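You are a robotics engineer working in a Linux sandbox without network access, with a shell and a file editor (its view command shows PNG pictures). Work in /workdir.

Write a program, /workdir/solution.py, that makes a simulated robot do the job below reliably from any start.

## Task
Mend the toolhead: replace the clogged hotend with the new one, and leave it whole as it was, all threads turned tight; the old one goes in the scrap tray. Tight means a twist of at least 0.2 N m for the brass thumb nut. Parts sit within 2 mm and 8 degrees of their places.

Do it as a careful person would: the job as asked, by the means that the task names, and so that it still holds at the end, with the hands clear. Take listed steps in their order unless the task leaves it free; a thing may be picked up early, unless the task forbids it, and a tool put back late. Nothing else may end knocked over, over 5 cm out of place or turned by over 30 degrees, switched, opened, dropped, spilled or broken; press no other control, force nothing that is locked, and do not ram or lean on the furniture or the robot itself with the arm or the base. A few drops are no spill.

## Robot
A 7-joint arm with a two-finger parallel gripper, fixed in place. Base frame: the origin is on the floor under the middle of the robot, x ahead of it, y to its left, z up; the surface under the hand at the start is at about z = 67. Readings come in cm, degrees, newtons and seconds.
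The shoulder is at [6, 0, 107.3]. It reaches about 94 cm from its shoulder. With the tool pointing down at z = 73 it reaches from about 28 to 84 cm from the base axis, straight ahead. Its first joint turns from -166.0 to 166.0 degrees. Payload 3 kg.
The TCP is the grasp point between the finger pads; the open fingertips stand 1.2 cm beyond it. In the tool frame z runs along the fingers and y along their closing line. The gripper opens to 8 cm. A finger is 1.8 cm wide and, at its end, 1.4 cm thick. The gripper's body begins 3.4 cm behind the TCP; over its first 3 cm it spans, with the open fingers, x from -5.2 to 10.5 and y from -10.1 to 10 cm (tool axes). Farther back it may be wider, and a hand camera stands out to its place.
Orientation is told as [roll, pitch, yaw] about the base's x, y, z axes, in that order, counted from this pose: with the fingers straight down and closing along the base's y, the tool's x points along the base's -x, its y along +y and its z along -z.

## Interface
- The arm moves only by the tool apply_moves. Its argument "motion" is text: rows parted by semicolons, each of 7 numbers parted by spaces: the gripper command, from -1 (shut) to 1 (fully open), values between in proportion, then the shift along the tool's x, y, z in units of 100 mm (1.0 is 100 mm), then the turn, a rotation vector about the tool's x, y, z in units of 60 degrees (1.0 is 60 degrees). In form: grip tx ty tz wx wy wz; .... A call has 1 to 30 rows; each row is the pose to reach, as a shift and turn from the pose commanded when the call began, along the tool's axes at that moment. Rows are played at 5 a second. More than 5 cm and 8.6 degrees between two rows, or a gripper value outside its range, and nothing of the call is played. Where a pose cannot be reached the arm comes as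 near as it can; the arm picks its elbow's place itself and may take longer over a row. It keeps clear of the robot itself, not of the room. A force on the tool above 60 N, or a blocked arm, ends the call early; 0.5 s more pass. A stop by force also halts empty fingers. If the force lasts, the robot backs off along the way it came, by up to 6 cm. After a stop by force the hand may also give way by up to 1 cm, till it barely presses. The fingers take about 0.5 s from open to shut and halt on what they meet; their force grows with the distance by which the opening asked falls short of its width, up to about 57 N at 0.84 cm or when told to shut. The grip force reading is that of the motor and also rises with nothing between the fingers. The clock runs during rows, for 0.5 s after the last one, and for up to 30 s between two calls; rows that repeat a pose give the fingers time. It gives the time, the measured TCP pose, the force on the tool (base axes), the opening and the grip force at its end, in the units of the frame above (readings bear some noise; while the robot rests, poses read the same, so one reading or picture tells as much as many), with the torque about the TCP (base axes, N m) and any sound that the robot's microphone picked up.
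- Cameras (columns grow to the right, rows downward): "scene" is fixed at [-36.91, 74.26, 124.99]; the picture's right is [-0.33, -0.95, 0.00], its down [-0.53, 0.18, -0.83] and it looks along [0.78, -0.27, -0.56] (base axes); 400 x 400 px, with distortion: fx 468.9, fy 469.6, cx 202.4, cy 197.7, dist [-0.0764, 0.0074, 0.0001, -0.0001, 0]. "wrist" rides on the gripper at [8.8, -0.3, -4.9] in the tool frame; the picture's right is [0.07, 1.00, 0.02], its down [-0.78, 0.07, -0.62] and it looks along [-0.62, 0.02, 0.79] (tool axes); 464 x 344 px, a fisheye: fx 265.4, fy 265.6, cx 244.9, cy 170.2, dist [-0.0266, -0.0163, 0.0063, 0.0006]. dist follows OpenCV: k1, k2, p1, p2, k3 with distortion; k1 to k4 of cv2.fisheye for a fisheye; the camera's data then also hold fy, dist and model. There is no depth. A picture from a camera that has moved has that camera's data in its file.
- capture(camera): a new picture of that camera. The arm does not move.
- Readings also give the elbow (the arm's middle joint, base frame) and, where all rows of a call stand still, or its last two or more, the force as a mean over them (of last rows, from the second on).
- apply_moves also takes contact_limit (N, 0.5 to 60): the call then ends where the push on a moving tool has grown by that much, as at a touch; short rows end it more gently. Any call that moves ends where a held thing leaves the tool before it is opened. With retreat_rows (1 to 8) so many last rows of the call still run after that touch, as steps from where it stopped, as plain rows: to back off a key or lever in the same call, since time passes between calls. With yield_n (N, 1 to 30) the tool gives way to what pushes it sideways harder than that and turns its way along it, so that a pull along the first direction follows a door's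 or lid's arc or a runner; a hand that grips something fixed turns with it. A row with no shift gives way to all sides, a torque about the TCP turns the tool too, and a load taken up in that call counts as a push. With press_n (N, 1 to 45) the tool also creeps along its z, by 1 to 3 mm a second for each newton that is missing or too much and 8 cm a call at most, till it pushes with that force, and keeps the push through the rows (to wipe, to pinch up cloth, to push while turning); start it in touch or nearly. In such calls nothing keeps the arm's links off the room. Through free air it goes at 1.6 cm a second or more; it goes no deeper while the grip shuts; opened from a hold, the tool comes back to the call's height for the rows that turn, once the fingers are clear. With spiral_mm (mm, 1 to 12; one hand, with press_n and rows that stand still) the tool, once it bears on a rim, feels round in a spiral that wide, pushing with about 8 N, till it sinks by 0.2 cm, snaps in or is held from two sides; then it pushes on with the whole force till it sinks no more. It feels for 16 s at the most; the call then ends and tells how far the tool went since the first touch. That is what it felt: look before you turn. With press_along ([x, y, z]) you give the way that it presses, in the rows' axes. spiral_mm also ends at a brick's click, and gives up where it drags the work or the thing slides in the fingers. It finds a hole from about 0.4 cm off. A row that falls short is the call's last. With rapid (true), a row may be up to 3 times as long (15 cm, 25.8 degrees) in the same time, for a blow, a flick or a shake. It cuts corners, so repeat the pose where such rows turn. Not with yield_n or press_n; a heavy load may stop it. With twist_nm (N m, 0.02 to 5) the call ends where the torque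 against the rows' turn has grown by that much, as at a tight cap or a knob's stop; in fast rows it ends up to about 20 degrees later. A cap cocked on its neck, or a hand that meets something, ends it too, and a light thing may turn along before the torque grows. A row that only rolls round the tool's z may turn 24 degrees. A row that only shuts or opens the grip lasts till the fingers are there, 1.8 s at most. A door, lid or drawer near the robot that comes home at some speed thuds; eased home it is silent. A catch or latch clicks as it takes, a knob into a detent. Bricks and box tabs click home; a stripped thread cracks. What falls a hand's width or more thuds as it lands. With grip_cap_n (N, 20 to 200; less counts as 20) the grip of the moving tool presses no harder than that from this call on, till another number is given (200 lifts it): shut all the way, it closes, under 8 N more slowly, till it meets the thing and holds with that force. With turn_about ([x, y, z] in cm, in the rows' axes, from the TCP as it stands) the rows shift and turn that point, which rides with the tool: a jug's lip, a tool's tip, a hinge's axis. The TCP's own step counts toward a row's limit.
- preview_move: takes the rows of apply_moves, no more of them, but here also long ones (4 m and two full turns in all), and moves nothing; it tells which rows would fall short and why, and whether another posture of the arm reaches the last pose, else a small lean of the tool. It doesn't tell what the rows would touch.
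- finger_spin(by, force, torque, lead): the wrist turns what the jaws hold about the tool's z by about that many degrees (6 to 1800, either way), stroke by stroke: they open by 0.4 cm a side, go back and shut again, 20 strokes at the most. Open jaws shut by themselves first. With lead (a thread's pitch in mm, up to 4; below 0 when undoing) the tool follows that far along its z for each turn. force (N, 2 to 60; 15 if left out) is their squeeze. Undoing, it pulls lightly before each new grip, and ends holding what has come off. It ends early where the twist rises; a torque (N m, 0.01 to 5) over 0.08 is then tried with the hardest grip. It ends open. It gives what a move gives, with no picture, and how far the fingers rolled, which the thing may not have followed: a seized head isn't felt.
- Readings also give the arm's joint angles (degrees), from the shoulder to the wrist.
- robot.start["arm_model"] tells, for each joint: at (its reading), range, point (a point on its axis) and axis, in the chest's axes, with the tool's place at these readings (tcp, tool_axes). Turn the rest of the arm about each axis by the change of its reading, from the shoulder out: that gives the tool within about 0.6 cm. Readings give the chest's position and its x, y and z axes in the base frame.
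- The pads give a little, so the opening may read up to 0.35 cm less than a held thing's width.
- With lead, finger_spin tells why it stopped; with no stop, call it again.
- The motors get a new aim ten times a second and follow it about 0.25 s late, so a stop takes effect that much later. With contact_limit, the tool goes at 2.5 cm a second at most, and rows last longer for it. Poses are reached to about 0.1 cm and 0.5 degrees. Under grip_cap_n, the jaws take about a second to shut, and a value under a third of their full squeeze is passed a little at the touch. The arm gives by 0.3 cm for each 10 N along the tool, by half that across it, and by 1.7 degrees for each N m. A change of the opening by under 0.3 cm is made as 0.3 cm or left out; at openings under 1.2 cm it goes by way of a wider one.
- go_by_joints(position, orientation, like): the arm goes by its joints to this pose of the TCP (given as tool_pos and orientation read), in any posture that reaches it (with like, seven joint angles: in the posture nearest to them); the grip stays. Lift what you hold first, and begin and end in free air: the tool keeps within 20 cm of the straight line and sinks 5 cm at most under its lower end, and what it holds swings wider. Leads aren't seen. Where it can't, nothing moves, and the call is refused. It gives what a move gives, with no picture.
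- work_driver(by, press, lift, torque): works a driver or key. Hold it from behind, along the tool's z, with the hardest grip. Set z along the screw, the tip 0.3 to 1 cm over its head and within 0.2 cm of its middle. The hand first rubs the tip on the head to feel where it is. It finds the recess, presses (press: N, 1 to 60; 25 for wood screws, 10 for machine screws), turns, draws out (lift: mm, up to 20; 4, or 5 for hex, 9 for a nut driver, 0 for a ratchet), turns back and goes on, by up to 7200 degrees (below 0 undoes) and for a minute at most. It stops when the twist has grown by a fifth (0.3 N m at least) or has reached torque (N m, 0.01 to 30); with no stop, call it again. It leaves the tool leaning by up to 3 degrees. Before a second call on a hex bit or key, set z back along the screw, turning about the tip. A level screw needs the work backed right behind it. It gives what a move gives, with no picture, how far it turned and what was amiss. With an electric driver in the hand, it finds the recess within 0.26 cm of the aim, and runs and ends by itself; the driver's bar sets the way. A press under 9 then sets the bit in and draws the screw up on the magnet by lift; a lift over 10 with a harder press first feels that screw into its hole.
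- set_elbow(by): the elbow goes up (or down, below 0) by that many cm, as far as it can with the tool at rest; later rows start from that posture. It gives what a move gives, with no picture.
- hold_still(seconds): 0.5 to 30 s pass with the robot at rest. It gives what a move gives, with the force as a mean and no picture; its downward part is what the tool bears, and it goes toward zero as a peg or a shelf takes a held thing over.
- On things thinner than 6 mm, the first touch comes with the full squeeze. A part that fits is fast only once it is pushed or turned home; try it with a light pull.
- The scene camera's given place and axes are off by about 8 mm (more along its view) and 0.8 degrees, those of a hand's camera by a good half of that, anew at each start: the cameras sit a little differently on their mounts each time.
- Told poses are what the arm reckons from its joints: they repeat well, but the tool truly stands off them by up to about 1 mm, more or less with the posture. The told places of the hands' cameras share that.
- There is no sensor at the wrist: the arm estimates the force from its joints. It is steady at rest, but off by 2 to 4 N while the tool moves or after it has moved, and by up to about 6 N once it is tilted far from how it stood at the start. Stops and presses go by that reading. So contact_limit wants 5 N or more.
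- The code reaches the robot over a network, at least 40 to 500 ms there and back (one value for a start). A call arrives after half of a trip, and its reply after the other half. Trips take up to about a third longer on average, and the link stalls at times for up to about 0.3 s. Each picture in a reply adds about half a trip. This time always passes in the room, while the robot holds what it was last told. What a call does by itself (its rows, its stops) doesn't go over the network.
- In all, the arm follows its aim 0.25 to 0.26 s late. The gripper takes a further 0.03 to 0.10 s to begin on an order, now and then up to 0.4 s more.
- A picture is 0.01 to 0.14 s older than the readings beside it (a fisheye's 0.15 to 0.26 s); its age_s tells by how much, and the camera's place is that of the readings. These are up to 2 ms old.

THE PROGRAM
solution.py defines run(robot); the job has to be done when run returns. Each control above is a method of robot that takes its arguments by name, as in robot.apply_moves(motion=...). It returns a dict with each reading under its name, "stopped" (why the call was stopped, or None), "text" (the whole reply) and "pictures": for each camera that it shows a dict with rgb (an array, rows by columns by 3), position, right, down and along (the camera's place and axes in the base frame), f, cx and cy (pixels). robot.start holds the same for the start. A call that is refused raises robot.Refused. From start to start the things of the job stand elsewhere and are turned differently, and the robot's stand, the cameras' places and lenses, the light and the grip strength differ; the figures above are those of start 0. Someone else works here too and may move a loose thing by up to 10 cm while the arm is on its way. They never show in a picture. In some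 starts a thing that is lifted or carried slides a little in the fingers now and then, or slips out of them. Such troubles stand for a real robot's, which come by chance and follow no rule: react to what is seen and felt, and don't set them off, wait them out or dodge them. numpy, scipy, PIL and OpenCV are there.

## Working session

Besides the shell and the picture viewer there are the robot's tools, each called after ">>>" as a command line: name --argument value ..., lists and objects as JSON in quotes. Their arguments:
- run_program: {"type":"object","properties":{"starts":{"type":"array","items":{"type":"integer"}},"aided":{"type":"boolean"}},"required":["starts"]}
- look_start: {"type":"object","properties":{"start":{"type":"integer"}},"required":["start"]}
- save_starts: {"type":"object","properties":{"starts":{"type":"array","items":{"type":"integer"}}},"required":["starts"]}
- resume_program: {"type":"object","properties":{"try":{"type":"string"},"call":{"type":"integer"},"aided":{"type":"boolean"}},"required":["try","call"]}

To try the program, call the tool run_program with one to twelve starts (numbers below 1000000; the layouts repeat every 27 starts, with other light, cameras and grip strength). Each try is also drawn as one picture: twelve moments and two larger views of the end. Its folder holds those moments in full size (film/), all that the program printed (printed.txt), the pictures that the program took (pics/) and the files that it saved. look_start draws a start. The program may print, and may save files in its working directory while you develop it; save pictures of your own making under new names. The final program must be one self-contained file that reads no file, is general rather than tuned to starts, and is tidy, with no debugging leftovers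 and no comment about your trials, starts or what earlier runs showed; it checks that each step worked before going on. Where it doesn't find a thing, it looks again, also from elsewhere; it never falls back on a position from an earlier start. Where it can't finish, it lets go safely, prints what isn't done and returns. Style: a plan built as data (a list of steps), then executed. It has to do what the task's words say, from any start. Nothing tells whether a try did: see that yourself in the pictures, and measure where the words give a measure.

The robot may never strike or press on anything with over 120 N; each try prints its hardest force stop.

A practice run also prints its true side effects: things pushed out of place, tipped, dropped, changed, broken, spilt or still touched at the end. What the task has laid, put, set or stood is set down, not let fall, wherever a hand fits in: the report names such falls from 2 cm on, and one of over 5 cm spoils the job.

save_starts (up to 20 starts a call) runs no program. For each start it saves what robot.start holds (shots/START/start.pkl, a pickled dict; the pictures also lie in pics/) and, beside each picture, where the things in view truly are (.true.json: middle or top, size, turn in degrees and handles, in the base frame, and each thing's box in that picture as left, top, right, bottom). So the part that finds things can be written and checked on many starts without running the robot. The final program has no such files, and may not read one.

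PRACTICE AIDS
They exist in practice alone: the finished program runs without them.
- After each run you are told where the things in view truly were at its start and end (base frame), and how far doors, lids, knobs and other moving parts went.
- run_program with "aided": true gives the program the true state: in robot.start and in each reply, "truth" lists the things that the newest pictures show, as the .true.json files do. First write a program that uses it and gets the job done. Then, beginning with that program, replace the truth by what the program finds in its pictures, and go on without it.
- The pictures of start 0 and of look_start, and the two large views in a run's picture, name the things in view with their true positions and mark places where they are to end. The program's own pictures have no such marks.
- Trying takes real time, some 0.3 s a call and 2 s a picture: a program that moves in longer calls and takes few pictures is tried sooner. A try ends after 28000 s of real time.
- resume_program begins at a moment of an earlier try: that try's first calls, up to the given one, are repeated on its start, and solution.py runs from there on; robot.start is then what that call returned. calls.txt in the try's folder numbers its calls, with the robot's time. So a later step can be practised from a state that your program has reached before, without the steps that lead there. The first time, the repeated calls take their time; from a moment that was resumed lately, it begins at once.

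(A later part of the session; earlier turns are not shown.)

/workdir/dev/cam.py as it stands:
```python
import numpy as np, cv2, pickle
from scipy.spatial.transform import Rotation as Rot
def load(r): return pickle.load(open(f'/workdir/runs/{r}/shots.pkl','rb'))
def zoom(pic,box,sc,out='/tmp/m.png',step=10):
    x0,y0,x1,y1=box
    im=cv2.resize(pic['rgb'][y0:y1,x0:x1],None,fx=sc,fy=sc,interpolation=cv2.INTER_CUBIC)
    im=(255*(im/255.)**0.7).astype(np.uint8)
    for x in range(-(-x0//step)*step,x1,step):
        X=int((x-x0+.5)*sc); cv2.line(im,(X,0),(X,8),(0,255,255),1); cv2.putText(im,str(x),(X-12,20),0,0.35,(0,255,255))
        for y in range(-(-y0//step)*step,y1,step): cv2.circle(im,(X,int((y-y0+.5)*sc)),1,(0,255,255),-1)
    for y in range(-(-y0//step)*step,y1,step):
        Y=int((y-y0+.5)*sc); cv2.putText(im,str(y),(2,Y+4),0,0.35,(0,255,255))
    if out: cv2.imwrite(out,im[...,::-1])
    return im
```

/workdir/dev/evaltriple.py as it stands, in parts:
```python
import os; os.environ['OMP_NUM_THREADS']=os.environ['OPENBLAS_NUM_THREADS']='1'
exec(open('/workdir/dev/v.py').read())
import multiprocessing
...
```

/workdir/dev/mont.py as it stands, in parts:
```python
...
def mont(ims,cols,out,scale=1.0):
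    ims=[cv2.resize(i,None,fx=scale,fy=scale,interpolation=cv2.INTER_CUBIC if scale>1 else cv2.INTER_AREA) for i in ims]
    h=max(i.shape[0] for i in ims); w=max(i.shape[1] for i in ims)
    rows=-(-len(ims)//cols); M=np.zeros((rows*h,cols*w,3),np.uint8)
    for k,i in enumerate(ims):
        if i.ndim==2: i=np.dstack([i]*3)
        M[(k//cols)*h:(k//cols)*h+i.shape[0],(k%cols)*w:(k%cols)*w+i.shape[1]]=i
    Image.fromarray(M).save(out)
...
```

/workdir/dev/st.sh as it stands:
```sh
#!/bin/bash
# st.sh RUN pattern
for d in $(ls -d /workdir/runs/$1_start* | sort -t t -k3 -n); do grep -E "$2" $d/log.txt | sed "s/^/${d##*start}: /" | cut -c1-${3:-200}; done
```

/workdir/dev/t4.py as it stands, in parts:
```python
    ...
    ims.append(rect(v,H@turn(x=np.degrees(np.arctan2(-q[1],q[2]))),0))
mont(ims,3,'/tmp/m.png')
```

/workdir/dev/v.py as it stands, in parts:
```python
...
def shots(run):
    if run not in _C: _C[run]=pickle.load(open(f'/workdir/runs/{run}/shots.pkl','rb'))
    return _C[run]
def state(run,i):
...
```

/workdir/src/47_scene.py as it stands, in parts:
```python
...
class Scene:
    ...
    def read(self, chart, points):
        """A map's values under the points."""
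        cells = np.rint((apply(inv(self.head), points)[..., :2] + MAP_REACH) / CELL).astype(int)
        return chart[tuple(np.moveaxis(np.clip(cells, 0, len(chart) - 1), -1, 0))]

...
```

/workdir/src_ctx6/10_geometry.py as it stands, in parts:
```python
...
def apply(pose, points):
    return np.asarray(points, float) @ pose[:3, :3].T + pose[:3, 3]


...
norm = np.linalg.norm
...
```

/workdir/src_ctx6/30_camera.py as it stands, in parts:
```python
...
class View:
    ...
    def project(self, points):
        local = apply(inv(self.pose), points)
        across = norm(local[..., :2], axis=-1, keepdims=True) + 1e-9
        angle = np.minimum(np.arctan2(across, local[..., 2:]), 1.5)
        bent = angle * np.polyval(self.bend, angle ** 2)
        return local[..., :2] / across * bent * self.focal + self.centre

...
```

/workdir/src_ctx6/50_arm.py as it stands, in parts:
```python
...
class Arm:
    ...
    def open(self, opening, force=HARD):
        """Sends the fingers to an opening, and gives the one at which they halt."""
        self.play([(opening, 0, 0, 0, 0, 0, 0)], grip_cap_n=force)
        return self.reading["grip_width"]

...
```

>>> run_program --starts '[552,553,554,555,556,557,558,559,560,561,562,563]'

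```text
start 552: the program ran to its end; ended at 693 s after 384 calls; force stops 0; side effects: none; picture: runs/034_start552/film.png
truly, at the start (base frame, cm): new hotend middle [45.1, 48.9, 70.9], turned 36.0 degrees; fan shroud middle [59.1, 41.4, 74.4], turned -88.0 degrees; brass thumb nut middle [59.0, 46.6, 75.1], turned 1.0 degrees; brass thumb nut middle [59.2, 36.2, 75.2], turned -22.0 degrees; clogged hotend middle [59.0, 41.4, 72.3], turned -88.0 degrees; scrap tray top [57.8, 59.0, 70.1], turned -106.0 degrees
truly, at the end (base frame, cm): new hotend middle [59.0, 41.4, 72.3], turned -89.0 degrees; fan shroud middle [59.1, 41.5, 74.4], turned -89.0 degrees; brass thumb nut middle [59.0, 46.6, 75.1], turned -52.0 degrees; brass thumb nut middle [59.2, 36.2, 75.1], turned -141.0 degrees; clogged hotend middle [57.7, 59.0, 71.2], turned -60.0 degrees; scrap tray top [57.8, 59.0, 70.1], turned -106.0 degrees; scrap tray middle [57.8, 59.0, 71.0], turned -106.0 degrees; toolhead leaflet middle [82.2, 46.5, 82.7], turned -100.0 degrees; levelling wheel middle [58.8, 71.6, 70.5], turned -75.0 degrees; levelling wheel middle [70.3, 73.0, 70.5], turned -113.0 degrees; linear bearing middle [44.6, 75.3, 70.8], turned -90.0 degrees; linear bearing middle [39.8, 75.4, 70.8], turned -90.0 degrees; levelling wheel middle [59.9, 82.1, 70.5], turned -129.0 degrees; bearing rest middle [42.3, 78.9, 70.1], turned -90.0 degrees; levelling wheel middle [69.2, 82.0, 70.5], turned -118.0 degrees; linear bearing middle [44.7, 82.4, 70.8], turned -90.0 degrees
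The right nut is tightened to about 0.64 N m.
The left nut is tightened to about 0.53 N m.
The toolhead is mended.

start 553: the program ran to its end; ended at 848 s after 414 calls; force stops 0; side effects: none; picture: runs/034_start553/film.png
truly, at the start (base frame, cm): new hotend middle [33.2, 47.4, 74.4], turned 66.0 degrees; fan shroud middle [22.7, 56.2, 78.1], turned -48.0 degrees; brass thumb nut middle [19.1, 60.1, 78.8], turned -48.0 degrees; brass thumb nut middle [26.3, 52.2, 78.8], turned 28.0 degrees; clogged hotend middle [22.6, 56.1, 75.9], turned -48.0 degrees; scrap tray top [14.7, 68.4, 73.6], turned -51.0 degrees; linear bearing middle [-7.6, 69.1, 74.3], turned -64.0 degrees; linear bearing middle [-3.0, 71.3, 74.3], turned -64.0 degrees; bearing rest middle [-7.0, 73.7, 73.6], turned -64.0 degrees; linear bearing middle [-11.1, 76.2, 74.3], turned -64.0 degrees; linear bearing middle [-6.5, 78.4, 74.3], turned -64.0 degrees
truly, at the end (base frame, cm): new hotend middle [22.7, 56.2, 75.9], turned -48.0 degrees; fan shroud middle [22.7, 56.2, 78.1], turned -48.0 degrees; brass thumb nut middle [19.1, 60.1, 78.8], turned -139.0 degrees; brass thumb nut middle [26.3, 52.2, 78.8], turned -56.0 degrees; clogged hotend middle [14.8, 68.5, 74.8], turned -31.0 degrees; scrap tray top [14.7, 68.4, 73.6], turned -51.0 degrees; scrap tray middle [14.7, 68.4, 74.6], turned -51.0 degrees; linear bearing middle [-3.0, 71.3, 74.3], turned -64.0 degrees; levelling wheel middle [5.1, 81.5, 74.1], turned 8.0 degrees; toolhead leaflet middle [42.6, 77.9, 86.7], turned -43.0 degrees; linear bearing middle [-7.6, 69.1, 74.3], turned -64.0 degrees; levelling wheel middle [11.8, 86.2, 74.1], turned -76.0 degrees; bearing rest middle [-7.0, 73.7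, 73.6], turned -64.0 degrees; linear bearing middle [-6.5, 78.4, 74.3], turned -64.0 degrees; linear bearing middle [-11.1, 76.2, 74.3], turned -64.0 degrees; levelling wheel middle [-5.1, 88.9, 74.1], turned -71.0 degrees
The right nut is tightened to about 0.41 N m.
The left nut is tightened to about 0.41 N m.
The toolhead is mended.

start 554: the program ran to its end; ended at 726 s after 389 calls; force stops 0; side effects: none; picture: runs/034_start554/film.png
truly, at the start (base frame, cm): new hotend middle [32.7, 57.6, 71.2], turned -169.0 degrees; fan shroud middle [48.0, 47.6, 74.8], turned -84.0 degrees; brass thumb nut middle [47.4, 52.8, 75.6], turned 23.0 degrees; brass thumb nut middle [48.6, 42.5, 75.6], turned 167.0 degrees; clogged hotend middle [48.0, 47.6, 72.7], turned -84.0 degrees; scrap tray top [47.2, 63.6, 70.5], turned -97.0 degrees; red t-shirt middle [56.2, -6.9, 70.3], its own corners (two of the hem, then the upper outer ends) [[38.0, -23.7, 70.2], [34.7, 5.5, 70.3], [63.5, 16.5, 70.4], [68.5, -28.1, 70.4]], the middle of its top edge [73.7, -4.9, 70.2], 100% lying open
truly, at the end (base frame, cm): new hotend middle [47.9, 47.6, 72.7], turned -84.0 degrees; fan shroud middle [48.0, 47.7, 74.8], turned -84.0 degrees; brass thumb nut middle [47.4, 52.8, 75.5], turned 143.0 degrees; brass thumb nut middle [48.6, 42.5, 75.5], turned -17.0 degrees; clogged hotend middle [47.4, 63.8, 71.6], turned -80.0 degrees; scrap tray top [47.3, 63.7, 70.5], turned -97.0 degrees; scrap tray middle [47.3, 63.7, 71.5], turned -97.0 degrees; levelling wheel middle [47.0, 83.2, 70.9], turned -69.0 degrees; levelling wheel middle [55.9, 81.5, 70.9], turned -63.0 degrees; toolhead leaflet middle [79.8, 43.7, 83.2], turned -98.0 degrees; linear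 bearing middle [29.1, 80.3, 71.2], turned -53.0 degrees; linear bearing middle [32.7, 82.9, 71.2], turned -53.0 degrees; levelling wheel middle [37.6, 88.0, 70.9], turned -85.0 degrees; bearing rest middle [28.5, 84.8, 70.4], turned -53.0 degrees; linear bearing middle [24.3, 86.7, 71.2], turned -53.0 degrees
The right nut is tightened to about 0.64 N m.
The left nut is tightened to about 0.61 N m.
The toolhead is mended.

start 555: the program ran to its end; ended at 746 s after 438 calls; force stops 0; side effects: none; picture: runs/034_start555/film.png
truly, at the start (base frame, cm): new hotend middle [37.7, 71.0, 68.2], turned 149.0 degrees; fan shroud middle [28.9, 66.7, 71.2], turned -43.0 degrees; brass thumb nut middle [25.7, 69.8, 71.8], turned 149.0 degrees; brass thumb nut middle [32.2, 63.6, 71.8], turned -43.0 degrees; clogged hotend middle [28.9, 66.7, 69.4], turned -43.0 degrees; scrap tray top [17.1, 71.7, 67.5], turned -38.0 degrees
truly, at the end (base frame, cm): new hotend middle [28.9, 66.6, 69.4], turned -43.0 degrees; fan shroud middle [29.0, 66.7, 71.2], turned -44.0 degrees; brass thumb nut middle [25.7, 69.8, 71.8], turned 23.0 degrees; brass thumb nut middle [32.2, 63.6, 71.8], turned 74.0 degrees; clogged hotend middle [17.1, 71.8, 68.5], turned -40.0 degrees; scrap tray top [17.1, 71.7, 67.5], turned -38.0 degrees; scrap tray middle [17.1, 71.7, 68.5], turned -38.0 degrees; levelling wheel middle [6.8, 90.5, 68.0], turned -32.0 degrees; toolhead leaflet middle [54.9, 81.3, 80.6], turned -45.0 degrees; linear bearing middle [-2.8, 81.5, 68.3], turned -29.0 degrees; linear bearing middle [-4.9, 77.7, 68.3], turned -29.0 degrees; levelling wheel middle [11.3, 100.0, 68.0], turned -1.0 degrees; bearing rest middle [-7.3, 81.5, 67.5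], turned -29.0 degrees; levelling wheel middle [4.0, 100.0, 68.0], turned -43.0 degrees; levelling wheel middle [-2.3, 95.1, 68.0], turned -58.0 degrees; linear bearing middle [-9.7, 85.3, 68.3], turned -29.0 degrees
The right nut is tightened to about 0.32 N m.
The left nut is tightened to about 0.42 N m.
The toolhead is mended.

start 556: the program ran to its end; ended at 834 s after 432 calls; force stops 0; side effects: none; picture: runs/034_start556/film.png
truly, at the start (base frame, cm): new hotend middle [12.0, 67.2, 67.5], turned 25.0 degrees; fan shroud middle [25.8, 66.9, 70.5], turned -50.0 degrees; brass thumb nut middle [23.0, 70.3, 71.2], turned 47.0 degrees; brass thumb nut middle [28.6, 63.5, 71.2], turned 124.0 degrees; clogged hotend middle [25.7, 66.9, 68.7], turned -50.0 degrees; scrap tray top [14.2, 79.9, 66.9], turned -39.0 degrees; red t-shirt middle [60.8, 27.4, 66.7], its own corners (two of the hem, then the upper outer ends) [[54.9, 4.0, 66.7], [36.8, 26.0, 66.8], [54.3, 50.4, 66.8], [82.1, 16.7, 66.8]], the middle of its top edge [74.0, 38.3, 66.7], 100% lying open
truly, at the end (base frame, cm): new hotend middle [25.7, 66.9, 68.7], turned -50.0 degrees; fan shroud middle [25.8, 67.0, 70.5], turned -50.0 degrees; brass thumb nut middle [23.0, 70.3, 71.1], turned 58.0 degrees; brass thumb nut middle [28.6, 63.5, 71.1], turned -90.0 degrees; clogged hotend middle [14.2, 79.7, 67.9], turned -54.0 degrees; scrap tray top [14.2, 79.9, 66.9], turned -39.0 degrees; scrap tray middle [14.2, 79.9, 67.8], turned -39.0 degrees; toolhead leaflet middle [42.8, 82.6, 78.7], turned -53.0 degrees; levelling wheel middle [11.1, 91.4, 67.3], turned -42.0 degrees; linear bearing middle [-3.5, 81.6, 67.6], turned -70.0 degrees; levelling wheel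 middle [3.8, 91.0, 67.3], turned -38.0 degrees; linear bearing middle [-7.3, 80.3, 67.6], turned -70.0 degrees; bearing rest middle [-6.7, 84.6, 66.9], turned -70.0 degrees; linear bearing middle [-6.1, 88.9, 67.6], turned -70.0 degrees; levelling wheel middle [2.7, 97.7, 67.3], turned -78.0 degrees; linear bearing middle [-9.9, 87.5, 67.6], turned -70.0 degrees
The right nut is tightened to about 0.44 N m.
The left nut is tightened to about 0.43 N m.
The toolhead is mended.

start 557: the program ran to its end; ended at 901 s after 464 calls; force stops 0; side effects: none; picture: runs/034_start557/film.png
truly, at the start (base frame, cm): new hotend middle [25.4, 66.1, 79.4], turned -47.0 degrees; fan shroud middle [17.2, 58.8, 82.8], turned -46.0 degrees; brass thumb nut middle [13.7, 62.4, 83.5], turned -46.0 degrees; brass thumb nut middle [20.8, 55.2, 83.6], turned 59.0 degrees; clogged hotend middle [17.2, 58.7, 80.8], turned -46.0 degrees; scrap tray top [2.8, 71.0, 78.6], turned -64.0 degrees
truly, at the end (base frame, cm): new hotend middle [17.2, 58.8, 80.8], turned -46.0 degrees; fan shroud middle [17.3, 58.8, 82.8], turned -46.0 degrees; brass thumb nut middle [13.7, 62.4, 83.5], turned -69.0 degrees; brass thumb nut middle [20.8, 55.2, 83.5], turned -46.0 degrees; clogged hotend middle [2.8, 71.1, 79.8], turned -50.0 degrees; scrap tray top [2.8, 71.0, 78.7], turned -64.0 degrees; scrap tray middle [2.8, 71.0, 79.7], turned -64.0 degrees; toolhead leaflet middle [28.3, 86.0, 93.5], turned -43.0 degrees; levelling wheel middle [0.1, 85.8, 79.1], turned 7.0 degrees; levelling wheel middle [-7.6, 80.8, 79.1], turned -92.0 degrees; levelling wheel middle [-13.2, 88.3, 79.1], turned -20.0 degrees; linear bearing middle [-22.9, 77.0, 79.4], turned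 -81.0 degrees
fit the new hotend: the new hotend has not gone into its place
The right nut is tightened to about 0.42 N m.
The left nut is tightened to about 0.34 N m.
The toolhead is mended.

start 558: the program ran to its end; ended at 691 s after 405 calls; force stops 0; side effects: none; picture: runs/034_start558/film.png
truly, at the start (base frame, cm): new hotend middle [36.4, 70.9, 70.6], turned -94.0 degrees; fan shroud middle [26.2, 66.3, 74.0], turned -45.0 degrees; brass thumb nut middle [22.6, 69.8, 74.8], turned -13.0 degrees; brass thumb nut middle [29.7, 62.8, 74.8], turned -73.0 degrees; clogged hotend middle [26.1, 66.3, 72.0], turned -45.0 degrees; scrap tray top [15.9, 78.5, 69.9], turned -44.0 degrees
truly, at the end (base frame, cm): new hotend middle [26.1, 66.2, 72.0], turned -45.0 degrees; fan shroud middle [26.1, 66.3, 74.0], turned -44.0 degrees; brass thumb nut middle [22.6, 69.8, 74.7], turned 12.0 degrees; brass thumb nut middle [29.7, 62.8, 74.7], turned -49.0 degrees; clogged hotend middle [16.0, 78.5, 71.0], turned -40.0 degrees; scrap tray top [15.9, 78.6, 69.9], turned -44.0 degrees; scrap tray middle [15.9, 78.6, 70.9], turned -44.0 degrees; levelling wheel middle [5.7, 86.6, 70.3], turned -51.0 degrees; levelling wheel middle [11.5, 93.1, 70.3], turned -62.0 degrees; toolhead leaflet middle [43.0, 90.8, 81.6], turned -47.0 degrees; linear bearing middle [-7.0, 78.1, 70.6], turned -89.0 degrees; linear bearing middle [-7.1, 85.3, 70.6], turned -89.0 degrees; bearing rest middle [-9.2, 81.7, 69.8], turned -89.0 degrees; linear bearing middle [-11.3, 78.0, 70.6], turned -89.0 degrees; levelling wheel middle [-3.3, 95.4, 70.3], turned -48.0 degrees; linear bearing middle [-11.4, 85.2, 70.6], turned -89.0 degrees
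The right nut is tightened to about 0.47 N m.
The left nut is tightened to about 0.27 N m.
The toolhead is mended.

start 559: the program ran to its end; ended at 776 s after 442 calls; force stops 0; side effects: none; picture: runs/034_start559/film.png
truly, at the start (base frame, cm): new hotend middle [35.0, 54.3, 74.8], turned -161.0 degrees; fan shroud middle [23.5, 64.8, 78.3], turned -40.0 degrees; brass thumb nut middle [19.6, 68.1, 79.0], turned -40.0 degrees; brass thumb nut middle [27.5, 61.5, 79.0], turned -40.0 degrees; clogged hotend middle [23.5, 64.8, 76.2], turned -40.0 degrees; scrap tray top [10.1, 76.8, 74.0], turned -53.0 degrees; scrap tray middle [10.1, 76.8, 75.1], turned -53.0 degrees
truly, at the end (base frame, cm): new hotend middle [23.5, 64.8, 76.2], turned -40.0 degrees; fan shroud middle [23.5, 64.9, 78.3], turned -40.0 degrees; brass thumb nut middle [19.6, 68.1, 79.0], turned -26.0 degrees; brass thumb nut middle [27.5, 61.5, 79.0], turned -14.0 degrees; clogged hotend middle [10.2, 77.0, 75.2], turned -40.0 degrees; scrap tray top [10.2, 77.0, 74.0], turned -53.0 degrees; scrap tray middle [10.2, 77.0, 75.1], turned -53.0 degrees; levelling wheel middle [-0.5, 83.3, 74.5], turned -68.0 degrees; toolhead leaflet middle [37.7, 93.0, 86.8], turned -32.0 degrees; linear bearing middle [-11.4, 73.5, 74.9], turned -78.0 degrees; levelling wheel middle [-8.2, 87.8, 74.5], turned -9.0 degrees; linear bearing middle [-13.1, 81.2, 74.9], turned -78.0 degrees; bearing rest middle [-14.7, 76.8, 74.0], turned -78.0 degrees; linear bearing middle [-16.3, 72.5, 74.9], turned -78.0 degrees; levelling wheel middle [-3.6, 95.9, 74.5], turned -99.0 degrees; linear bearing middle [-18.0, 80.2, 74.9], turned -78.0 degrees
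The right nut is tightened to about 0.35 N m.
The left nut is tightened to about 0.36 N m.
The toolhead is mended.

start 560: the program ran to its end; ended at 891 s after 499 calls; force stops 0; side effects: none; picture: runs/034_start560/film.png
truly, at the start (base frame, cm): new hotend middle [42.8, 60.4, 75.0], turned -124.0 degrees; fan shroud middle [30.5, 59.6, 78.3], turned -47.0 degrees; brass thumb nut middle [27.2, 63.2, 78.9], turned -47.0 degrees; brass thumb nut middle [33.8, 56.1, 78.9], turned -47.0 degrees; clogged hotend middle [30.5, 59.6, 76.3], turned -47.0 degrees; scrap tray top [17.5, 71.7, 74.3], turned -37.0 degrees
truly, at the end (base frame, cm): new hotend middle [30.5, 59.5, 76.3], turned -47.0 degrees; fan shroud middle [30.6, 59.7, 78.3], turned -47.0 degrees; brass thumb nut middle [27.2, 63.2, 78.9], turned -31.0 degrees; brass thumb nut middle [33.8, 56.1, 78.9], turned 7.0 degrees; clogged hotend middle [17.4, 71.7, 75.4], turned -40.0 degrees; scrap tray top [17.5, 71.7, 74.3], turned -37.0 degrees; scrap tray middle [17.5, 71.7, 75.3], turned -37.0 degrees; linear bearing middle [3.0, 75.6, 75.1], turned -36.0 degrees; linear bearing middle [0.3, 72.0, 75.1], turned -36.0 degrees; toolhead leaflet middle [55.8, 73.2, 88.4], turned -41.0 degrees; levelling wheel middle [9.9, 84.9, 74.8], turned -101.0 degrees; bearing rest middle [-1.5, 76.0, 74.2], turned -36.0 degrees; linear bearing middle [-3.2, 80.2, 75.1], turned -36.0 degrees; linear bearing middle [-5.9, 76.5, 75.1], turned -36.0 degrees; levelling wheel middle [13.7, 95.8, 74.8], turned -70.0 degrees; levelling wheel middle [-1.5, 91.0, 74.8], turned -35.0 degrees
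set the left nut aside: the left nut has slipped out of the fingers
put the shroud back: the shroud has not gone into its place
The right nut is tightened to about 0.50 N m.
The left nut is tightened to about 0.49 N m.
The toolhead is mended.

start 561: the program ran to its end; ended at 822 s after 436 calls; force stops 0; side effects: none; picture: runs/034_start561/film.png
truly, at the start (base frame, cm): new hotend middle [24.3, 55.1, 68.1], turned -40.0 degrees; fan shroud middle [20.4, 69.6, 71.5], turned -46.0 degrees; brass thumb nut middle [16.9, 73.3, 72.2], turned -46.0 degrees; brass thumb nut middle [24.0, 66.0, 72.3], turned -163.0 degrees; clogged hotend middle [20.4, 69.6, 69.5], turned -46.0 degrees; scrap tray top [4.0, 75.3, 67.3], turned 136.0 degrees
truly, at the end (base frame, cm): new hotend middle [20.4, 69.6, 69.5], turned -45.0 degrees; fan shroud middle [20.5, 69.7, 71.5], turned -46.0 degrees; brass thumb nut middle [16.9, 73.3, 72.2], turned -67.0 degrees; brass thumb nut middle [24.0, 66.0, 72.2], turned -38.0 degrees; clogged hotend middle [5.2, 76.5, 68.5], turned -90.0 degrees; scrap tray top [4.0, 75.3, 67.3], turned 136.0 degrees; scrap tray middle [4.0, 75.3, 68.3], turned 136.0 degrees; toolhead leaflet middle [31.5, 87.0, 79.2], turned -35.0 degrees; linear bearing middle [-7.2, 81.0, 68.0], turned -74.0 degrees; linear bearing middle [-11.3, 79.9, 68.0], turned -74.0 degrees; levelling wheel middle [5.5, 98.0, 67.7], turned -36.0 degrees; bearing rest middle [-10.2, 84.0, 67.3], turned -74.0 degrees; linear bearing middle [-9.2, 88.2, 68.0], turned -74.0 degrees; levelling wheel middle [-1.9, 96.9, 67.7], turned 1.0 degrees; linear bearing middle [-13.3, 87.0, 68.0], turned -74.0 degrees; levelling wheel middle [-9.2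, 96.6, 67.7], turned -58.0 degrees
fit the new hotend: the new hotend is no longer where it was
put the shroud back: the shroud has not gone into its place
The right nut is tightened to about 0.63 N m.
The left nut is tightened to about 0.67 N m.
The toolhead is mended.

start 562: the program ran to its end; ended at 741 s after 394 calls; force stops 0; side effects: none; picture: runs/034_start562/film.png
truly, at the start (base frame, cm): new hotend middle [21.1, 56.1, 75.0], turned 43.0 degrees; fan shroud middle [20.1, 70.2, 78.7], turned -46.0 degrees; brass thumb nut middle [16.4, 74.0, 79.3], turned -46.0 degrees; brass thumb nut middle [23.8, 66.4, 79.4], turned -96.0 degrees; clogged hotend middle [20.1, 70.1, 76.5], turned -46.0 degrees; scrap tray top [6.4, 83.2, 74.2], turned -33.0 degrees
truly, at the end (base frame, cm): new hotend middle [20.1, 70.1, 76.5], turned 44.0 degrees; fan shroud middle [20.2, 70.2, 78.6], turned -46.0 degrees; brass thumb nut middle [16.4, 74.0, 79.3], turned -36.0 degrees; brass thumb nut middle [23.8, 66.4, 79.3], turned 54.0 degrees; clogged hotend middle [6.1, 83.0, 75.4], turned -46.0 degrees; scrap tray top [6.4, 83.2, 74.2], turned -33.0 degrees; scrap tray middle [6.4, 83.2, 75.2], turned -33.0 degrees; toolhead leaflet middle [40.3, 86.5, 88.3], turned -26.0 degrees; levelling wheel middle [-5.3, 93.7, 74.8], turned -9.0 degrees; linear bearing middle [-15.0, 90.3, 75.1], turned -39.0 degrees; levelling wheel middle [2.1, 105.1, 74.8], turned -70.0 degrees; linear bearing middle [-17.9, 86.9, 75.1], turned -39.0 degrees; bearing rest middle [-19.5, 91.1, 74.2], turned -39.0 degrees; levelling wheel middle [-13.1, 100.5, 74.8], turned -96.0 degrees
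fit the new hotend: the new hotend has slipped out of the fingers
The right nut is tightened to about 0.64 N m.
The left nut is tightened to about 0.61 N m.
The toolhead is mended.

start 563: the program ran to its end; ended at 777 s after 439 calls; force stops 0; side effects: none; picture: runs/034_start563/film.png
truly, at the start (base frame, cm): new hotend middle [34.0, 43.5, 65.5], turned 156.0 degrees; fan shroud middle [24.5, 54.8, 68.5], turned -48.0 degrees; brass thumb nut middle [21.6, 58.1, 69.3], turned -37.0 degrees; brass thumb nut middle [27.5, 51.5, 69.2], turned 66.0 degrees; clogged hotend middle [24.5, 54.8, 66.7], turned -48.0 degrees; scrap tray top [12.6, 69.1, 64.8], turned -42.0 degrees; linear bearing middle [-16.9, 74.2, 65.5], turned -1.0 degrees; linear bearing middle [-9.3, 74.1, 65.5], turned -1.0 degrees; bearing rest middle [-13.0, 76.3, 64.8], turned -1.0 degrees; linear bearing middle [-16.8, 78.6, 65.5], turned -1.0 degrees; linear bearing middle [-9.2, 78.5, 65.5], turned -1.0 degrees; levelling wheel middle [1.3, 76.7, 65.2], turned -94.0 degrees
truly, at the end (base frame, cm): new hotend middle [24.5, 54.8, 66.7], turned -48.0 degrees; fan shroud middle [24.5, 54.8, 68.5], turned -48.0 degrees; brass thumb nut middle [21.6, 58.1, 69.1], turned -96.0 degrees; brass thumb nut middle [27.5, 51.5, 69.1], turned -85.0 degrees; clogged hotend middle [12.7, 68.8, 65.8], turned -51.0 degrees; scrap tray top [12.6, 69.1, 64.8], turned -42.0 degrees; scrap tray middle [12.6, 69.1, 65.7], turned -42.0 degrees; toolhead leaflet middle [36.3, 79.7, 76.6], turned -66.0 degrees; levelling wheel middle [1.3, 76.7, 65.2], turned -94.0 degrees; levelling wheel middle [10.6, 86.5, 65.2], turned -40.0 degrees; linear bearing middle [-9.3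, 74.1, 65.5], turned -1.0 degrees; levelling wheel middle [-3.9, 83.9, 65.2], turned -44.0 degrees; linear bearing middle [-9.2, 78.5, 65.5], turned -1.0 degrees; levelling wheel middle [5.2, 90.9, 65.2], turned -71.0 degrees; bearing rest middle [-13.0, 76.3, 64.8], turned -1.0 degrees; linear bearing middle [-16.9, 74.2, 65.5], turned -1.0 degrees
The right nut is tightened to about 0.32 N m.
The left nut is tightened to about 0.27 N m.
The toolhead is mended.
```

```bash
cd /workdir; grep -nE "=====|PRINT|shot|est new|left the tool" runs/034_start562/log.txt | sed -n '/fit the new/,/put the shroud/p' | cut -c1-220
```

```text
337: 320.6 ===== fit the new hotend
341: 342.8 shot 27
347: 342.8   est new hotend [ -9.06 -10.71   1.1 ] yaw 88.71 tilt 0.53
352: 352.4 shot 28
354: 352.4   est new hotend [ -9.09 -10.7    1.16] yaw 87.89 tilt 0.68
364: 363.8 shot 29
367: 363.8   est new hotend [ -9.1  -10.71   2.68] yaw 87.75 tilt 0.69
368: 366.9     . 187 apply [-3.41 -3.94  7.27] 32.1 [-0.3  0.1] F [-0.5, -0.1, 0.0] T -0.14 w 1.30 0.00 [86 41 -9 99  9 41 -4] stopped in row 9: the held thing left the tool; the commanded pose is now the measured one st
370: 368.0 PRINT fit the new hotend: the new hotend has slipped out of the fingers
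371: 368.0 ===== fit the new hotend
376: 372.4 shot 30
382: 372.4   est new hotend [-7.87 -4.14  1.35] yaw 43.29 tilt 5.93
386: 375.7 shot 31
390: 379.6 shot 32
394: 383.7 shot 33
408: 383.7   est new hotend [-7.92 -4.16  1.49] yaw 43.65 tilt 5.28
412: 392.5 shot 34
425: 396.3 shot 35
436: 402.3 shot 36
438: 402.3   est new hotend [-7.92 -4.15  1.45] yaw 43.31 tilt 5.30
448: 413.4 shot 37
451: 413.4   est new hotend [-8.04 -4.2   3.02] yaw 43.14 tilt 5.17
456: 418.4 shot 38
459: 418.4   est new hotend [-0.1  -0.05  4.7 ] yaw -0.22 tilt 0.20
467: 431.4   est new hotend [-0.09 -0.02  2.7 ] yaw -0.22 tilt 0.20
474: 439.1 shot 39
478: 443.2 shot 40
482: 443.2   est new hotend [-0.01 -0.03  2.67] yaw -0.51 tilt 0.90
483: 443.2 ===== put the shroud back
```

```bash
cd /workdir && cat > /tmp/a.py <<'E'
exec(open('/workdir/dev/v.py').read())
ims=[]
run='034_start562'
for i in [27,28,29,30,31,32,33,36,37,38,39,40]:
    v,sc=state(run,i); 
    pose=shots(run)[min(i+1,40)]['poses']['new hotend'] if i in(30,) else sc.parts['new hotend'].pose
    c=v.project(apply(pose,[-0.6,0,0])); r=int(3.6*v.focal[0]/norm(pose[:3,3]-v.pose[:3,3]))
    im=cv2.getRectSubPix(np.clip(v.rgb,0,255).astype(np.uint8),(2*r,2*r),tuple(map(float,c)))
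    im=cv2.resize(im,(420,420),interpolation=cv2.INTER_CUBIC); cv2.putText(im,str(i),(5,25),0,0.9,(255,255,0),2); ims.append(im)
mont(ims,4,'/tmp/m.png')
E
python /tmp/a.py
```

```text
(no output)
```

View /tmp/m.png

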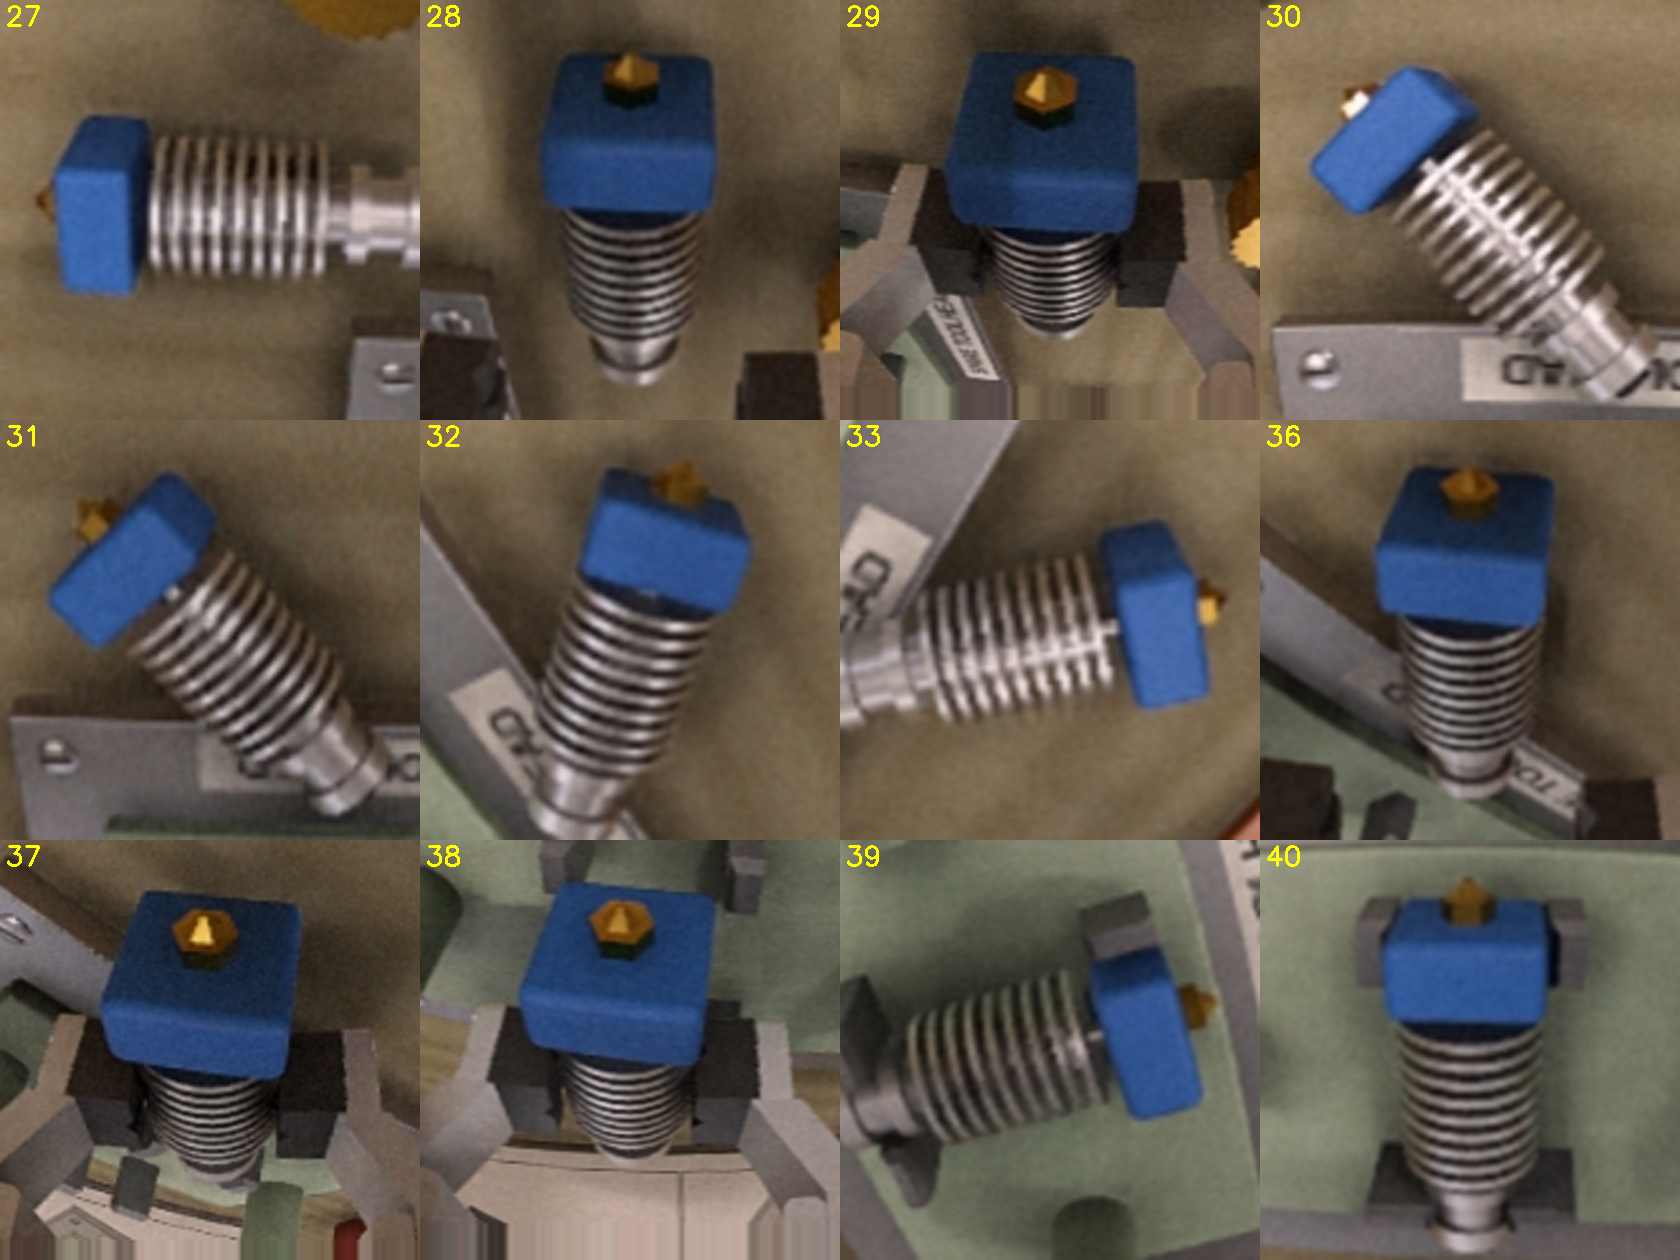

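```bash
cd /workdir && for s in 557; do echo "#### $s"; grep -E "=====|PRINT|shot|insert|in_hand|head_in|sits" runs/034_start$s/log.txt | sed -n '/fit the new/,/put the shroud/p' | cut -c1-160; done; for s in 560 561; do echo "#### $s"; grep -E "=====|PRINT|shot|insert|in_hand|head_in|sits" runs/034_start$s/log.txt | sed -n '/put the shroud/,/start the right/p' | cut -c1-160; done
```

```text
#### 557
 345.1 ===== fit the new hotend
 352.2 shot 24
 359.4 shot 25
 372.7 shot 26
 372.7 in_hand new hotend [-0.09 -0.03 -0.01  0.1  -0.04 -0.06] 0.66 2.25
 372.7 in_hand new hotend [ 0.24 -0.02  0.02  0.11  4.44 -0.05] 0.54 2.25
 378.4 shot 27
 378.4 in_hand new hotend [ 0.31  0.01  0.19  0.15 -0.1   0.  ] 0.40 2.08
 378.4 in_hand new hotend [ 0.05  0.02  0.02 -0.53  1.04  0.05] 0.53 2.08
 380.7 shot 28
 380.7 in_hand new hotend [-0.09  0.01  0.03 -0.27 -0.04  0.04] 0.62 2.12
 380.7 in_hand new hotend [ 0.    0.01  0.03 -0.55  1.    0.01] 0.55 2.12
 390.9 PRINT fit the new hotend: the new hotend has not gone into its place
 390.9 ===== fit the new hotend
 394.2 shot 29
 397.6 shot 30
 402.0 shot 31
 406.6 shot 32
 418.5 shot 33
 431.0 shot 34
 431.0 in_hand new hotend [ 0.   -0.   -0.1   0.05  0.05 -0.05] 0.70 2.42
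 431.0 in_hand new hotend [ 0.57 -0.02  0.08  0.32  8.14 -0.  ] 0.40 2.42
 437.3 shot 35
 437.3 in_hand new hotend [ 0.04 -0.   -0.02 -0.07  0.   -0.01] 0.72 2.50
 437.3 in_hand new hotend [ 0.26 -0.    0.06 -0.07  3.17 -0.03] 0.52 2.50
 437.3 head_in [ 0.    0.01 -0.01  0.04 -0.02 -0.01] 0.59
 450.6 insert new hotend (0, 0) [0.05 0.01 0.11]
 458.5 shot 36
 463.2 shot 37
 463.2 head_in [-0.02 -0.   -0.01 -0.    0.08  0.02] 0.81
 463.2 sits new hotend 2.44 [0.11 0.04 0.03] 0.34
 463.2 ===== put the shroud back
#### 560
 452.7 ===== put the shroud back
 456.2 shot 40
 461.0 shot 41
 470.9 shot 42
 470.9 in_hand shroud [ 0.01 -0.   -0.05 -0.25 -0.04  0.08] 0.57 2.01
 470.9 in_hand shroud [ 0.17 -0.    0.04  0.7  -4.18 -0.03] 0.23 2.01
 476.1 shot 43
 476.1 in_hand shroud [ 0.05 -0.    0.02 -0.24  0.2   0.07] 0.80 2.21
 476.1 in_hand shroud [ 0.91 -0.   -0.6  -0.36 -0.51 -0.06] 0.62 2.21
 476.1 head_in [-0.02  0.01 -0.02  0.01 -0.   -0.01] 0.65
 482.8 insert shroud (0, 0) [0.09 0.07 0.6 ]
 486.1 shot 44
 486.1 in_hand shroud [-0.02  0.01  0.54 -0.03  0.5   0.02] 0.74 2.20
 486.1 in_hand shroud [ 0.18  0.01 -0.19 -0.03  1.29  0.02] 0.80 2.20
 488.0 shot 45
 488.0 in_hand shroud [-0.03  0.01  0.02 -0.01  0.41  0.02] 0.76 2.20
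 488.0 in_hand shroud [ 0.21  0.01 -0.22 -0.02  0.79  0.02] 0.80 2.20
 498.3 PRINT put the shroud back: the shroud has not gone into its place
 498.3 ===== put the shroud back
 501.2 shot 46
 505.8 shot 47
 515.5 shot 48
 515.5 in_hand shroud [ 0.04  0.   -0.01 -0.26 -0.19  0.08] 0.59 1.89
 515.5 in_hand shroud [ 0.26  0.01  0.03  0.07 -5.6  -0.04] 0.25 1.89
 520.9 shot 49
 520.9 in_hand shroud [-0.    0.01 -0.   -0.26  0.06  0.05] 0.79 2.29
 520.9 in_hand shroud [ 0.47  0.01 -0.23 -0.28 -0.02  0.03] 0.79 2.29
 520.9 head_in [-0.02  0.02 -0.02  0.01 -0.   -0.01] 0.65
 528.0 insert shroud (0, 0) [0.04 0.02 0.04]
 534.8 shot 50
 538.9 shot 51
 538.9 head_in [ 0.01  0.02 -0.04  0.01  0.    0.02] 0.80
 538.9 sits shroud 1.97 [ 0.07 -0.01  0.03] 0.15
 538.9 ===== start the right nut
#### 561
 456.2 ===== put the shroud back
 460.0 shot 42
 465.1 shot 43
 475.2 shot 44
 475.2 in_hand shroud [ 0.01  0.01 -0.   -0.08 -0.03  0.06] 0.77 2.33
 475.2 in_hand shroud [ 0.48  0.01 -0.47  0.14 -0.02  0.2 ] 0.76 2.33
 480.8 shot 45
 480.8 in_hand shroud [-0.01 -0.    0.47 -0.09 -0.33 -0.15] 0.80 2.13
 480.8 in_hand shroud [ 0.23 -0.   -0.02 -0.06 -0.5  -0.13] 0.81 2.13
 482.8 shot 46
 482.8 in_hand shroud [-0.    0.    0.01 -0.06 -0.09 -0.13] 0.81 2.18
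 482.8 in_hand shroud [ 0.24  0.   -0.23 -0.04 -0.12 -0.11] 0.82 2.18
 494.0 PRINT put the shroud back: the shroud has not gone into its place
 494.0 ===== put the shroud back
 496.9 shot 47
 502.6 shot 48
 511.8 shot 49
 511.8 in_hand shroud [-0.01  0.03  0.03  0.14 -0.05 -0.02] 0.77 2.23
 511.8 in_hand shroud [ 0.45  0.03 -0.44  0.34  0.02  0.11] 0.75 2.23
 517.5 shot 50
 517.5 in_hand shroud [ 0.02  0.01 -0.03  0.08 -0.08 -0.04] 0.82 2.30
 517.5 in_hand shroud [ 0.51  0.01 -0.51  0.1  -0.17 -0.02] 0.83 2.30
 517.5 head_in [-0.02 -0.01  0.01 -0.04  0.   -0.01] 0.73
 525.3 insert shroud (0, 0) [-0.01  0.02  0.02]
 531.9 shot 51
 536.1 shot 52
 536.1 head_in [ 0.    0.02 -0.02 -0.01  0.02  0.07] 0.77
 536.1 sits shroud 1.98 [0.03 0.   0.01] 0.09
 536.1 ===== start the right nut
```

```bash
cd /workdir && dev/st.sh 034 " tight " 260; dev/st.sh 034 " sits " 160
```

```text
552:  547.8 tight -0.11 0.64 [0.53 0.75 0.63] []
552:  686.7 tight -0.15 0.53 [0.24 0.22 0.34 0.5  0.41 0.36 0.39 0.24 0.34 0.2  0.28 0.3  0.41 0.53 0.66] []
553:  651.2 tight -0.03 0.41 [ 0.01  0.13  0.39  0.41  0.26  0.29  0.27  0.17  0.14  0.05 -0.1   0.06  0.18  0.39  0.49  0.33  0.41  0.25  0.19  0.09  0.14  0.12  0.18  0.41] []
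553:  840.0 tight -0.03 0.41 [-0.06  0.07  0.31  0.4   0.33  0.36  0.37  0.18  0.3   0.1   0.03  0.07  0.1   0.37  0.47  0.41  0.35  0.37  0.2   0.11  0.06 -0.03  0.05  0.32] []
554:  584.3 tight -0.20 0.64 [0.58 0.63 0.72] []
554:  719.5 tight -0.16 0.61 [0.59 0.47 0.47 0.89] []
555:  585.3 tight 0.08 0.32 [ 0.3   0.23  0.2   0.35  0.32  0.27  0.19  0.19  0.09  0.03 -0.08  0.11  0.04  0.12  0.24  0.22  0.26  0.33  0.31  0.14  0.18  0.09 -0.04  0.05] []
555:  739.3 tight 0.12 0.42 [0.09 0.08 0.07 0.27 0.28 0.31 0.32 0.24 0.47 0.48 0.3  0.25 0.17 0.25 0.15 0.11 0.17 0.43 0.44 0.32 0.44 0.33 0.13 0.1 ] []
556:  649.0 tight -0.00 0.44 [0.27 0.42 0.44 0.45 0.37 0.23 0.28 0.24 0.24 0.28 0.21 0.23 0.27 0.38 0.44 0.4  0.38 0.33 0.37 0.3  0.25 0.07 0.15 0.29] []
556:  827.5 tight 0.02 0.43 [0.36 0.23 0.12 0.18 0.17 0.44 0.4  0.39 0.36 0.32 0.4  0.32 0.07 0.19 0.13 0.23 0.34 0.43 0.51 0.34 0.31 0.31 0.28 0.27] []
557:  688.7 tight -0.06 0.42 [0.26 0.25 0.29 0.27 0.26 0.13 0.05 0.12 0.15 0.37 0.41 0.44 0.41 0.3  0.22 0.25 0.03 0.14 0.04 0.14 0.25 0.29 0.26 0.36] []
557:  893.5 tight -0.06 0.34 [0.23 0.34 0.33 0.34 0.16 0.11 0.03 0.05 0.04 0.01 0.11 0.25 0.32 0.31 0.23 0.3  0.15 0.15 0.1  0.16 0.23 0.26 0.34 0.35] []
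558:  529.3 tight 0.08 0.47 [ 0.37  0.32  0.08  0.22  0.13  0.12 -0.01 -0.1   0.    0.24  0.31  0.52  0.52  0.38  0.35  0.35  0.29  0.19 -0.29  0.01  0.22  0.37  0.2   0.22] []
558:  685.1 tight 0.14 0.27 [ 0.19  0.25  0.24  0.27  0.31  0.15  0.15 -0.19 -0.04 -0.05 -0.08 -0.05  0.01  0.12  0.3   0.26  0.12 -0.03 -0.15  0.01 -0.14 -0.15 -0.08  0.16] []
559:  598.7 tight 0.00 0.35 [ 0.37  0.26  0.27  0.02  0.12  0.21 -0.02 -0.07  0.19  0.3   0.47  0.28  0.16  0.19  0.16  0.22  0.07 -0.    0.14  0.26  0.31  0.46  0.24  0.21] []
559:  769.7 tight 0.01 0.36 [ 0.13  0.03 -0.12  0.06  0.15  0.2   0.33  0.27  0.27  0.17  0.23  0.18  0.2   0.16 -0.07  0.14  0.34  0.44  0.32  0.22  0.33  0.17  0.16  0.07] []
560:  708.0 tight 0.04 0.50 [0.24 0.15 0.14 0.32 0.3  0.4  0.47 0.45 0.56 0.44 0.5  0.48 0.41 0.15 0.13 0.06 0.01 0.02 0.16 0.37 0.55 0.39 0.29 0.27] []
560:  884.7 tight 0.05 0.49 [0.37 0.33 0.54 0.46 0.45 0.54 0.32 0.47 0.3  0.25 0.1  0.19 0.12 0.14 0.39 0.36 0.33 0.49 0.43 0.27 0.32 0.22 0.13 0.13] []
561:  672.6 tight -0.01 0.63 [0.34 0.57 0.52 0.27 0.38 0.36 0.14 0.22 0.65 0.55 0.68] []
561:  815.4 tight -0.01 0.67 [0.51 0.79 0.71] []
562:  608.4 tight -0.08 0.64 [0.27 0.83 0.8 ] []
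562:  735.0 tight -0.08 0.61 [0.43 0.69 0.69] []
563:  593.8 tight -0.05 0.32 [ 0.2   0.35  0.16  0.25  0.07 -0.03  0.02  0.15 -0.04  0.22  0.4   0.32  0.26  0.32  0.28  0.25  0.14  0.05  0.08  0.16  0.11  0.28  0.21  0.23] []
563:  769.8 tight -0.00 0.27 [ 0.06 -0.02 -0.2  -0.01  0.03  0.08  0.27  0.16  0.36  0.19  0.19  0.21  0.07  0.1   0.09  0.08  0.13  0.13  0.26  0.16  0.2   0.2   0.13  0.15] []
552:  383.3 sits new hotend 2.53 [0.   0.02 0.04] 0.35
552:  422.1 sits shroud 2.21 [ 0.08  0.06 -0.04] 0.10
553:  420.0 sits new hotend 2.22 [ 0.11  0.04 -0.02] 0.28
553:  468.0 sits shroud 1.94 [ 0.01 -0.05  0.03] 0.30
554:  412.4 sits new hotend 2.31 [ 0.01 -0.01 -0.05] 0.22
554:  454.5 sits shroud 1.82 [-0.    0.08 -0.02] 0.43
555:  397.7 sits new hotend 2.04 [ 0.02 -0.01  0.01] 0.45
555:  435.4 sits shroud 2.03 [ 0.04 -0.06  0.01] 0.15
556:  429.4 sits new hotend 1.90 [ 0.07  0.04 -0.03] 0.07
556:  472.6 sits shroud 2.06 [ 0.04  0.04 -0.  ] 0.17
557:  463.2 sits new hotend 2.44 [0.11 0.04 0.03] 0.34
557:  508.1 sits shroud 1.85 [ 0.06 -0.01 -0.  ] 0.25
558:  335.8 sits new hotend 1.97 [ 0.03 -0.01  0.01] 0.72
558:  374.9 sits shroud 1.57 [0.07 0.03 0.02] 0.32
559:  404.6 sits new hotend 2.47 [ 0.03 -0.01  0.04] 0.56
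559:  443.9 sits shroud 2.21 [ 0.04  0.03 -0.  ] 0.02
560:  452.7 sits new hotend 2.37 [ 0.02 -0.04  0.04] 0.52
560:  538.9 sits shroud 1.97 [ 0.07 -0.01  0.03] 0.15
561:  456.2 sits new hotend 2.26 [0.04 0.03 0.04] 0.02
561:  536.1 sits shroud 1.98 [0.03 0.   0.01] 0.09
562:  443.2 sits new hotend 2.37 [ 0.06 -0.04 -0.01] 0.94
562:  485.6 sits shroud 2.09 [ 0.05 -0.04  0.03] 0.23
563:  400.5 sits new hotend 1.87 [0.1  0.01 0.04] 0.96
563:  436.6 sits shroud 2.19 [-0.03  0.02  0.01] 0.04
```

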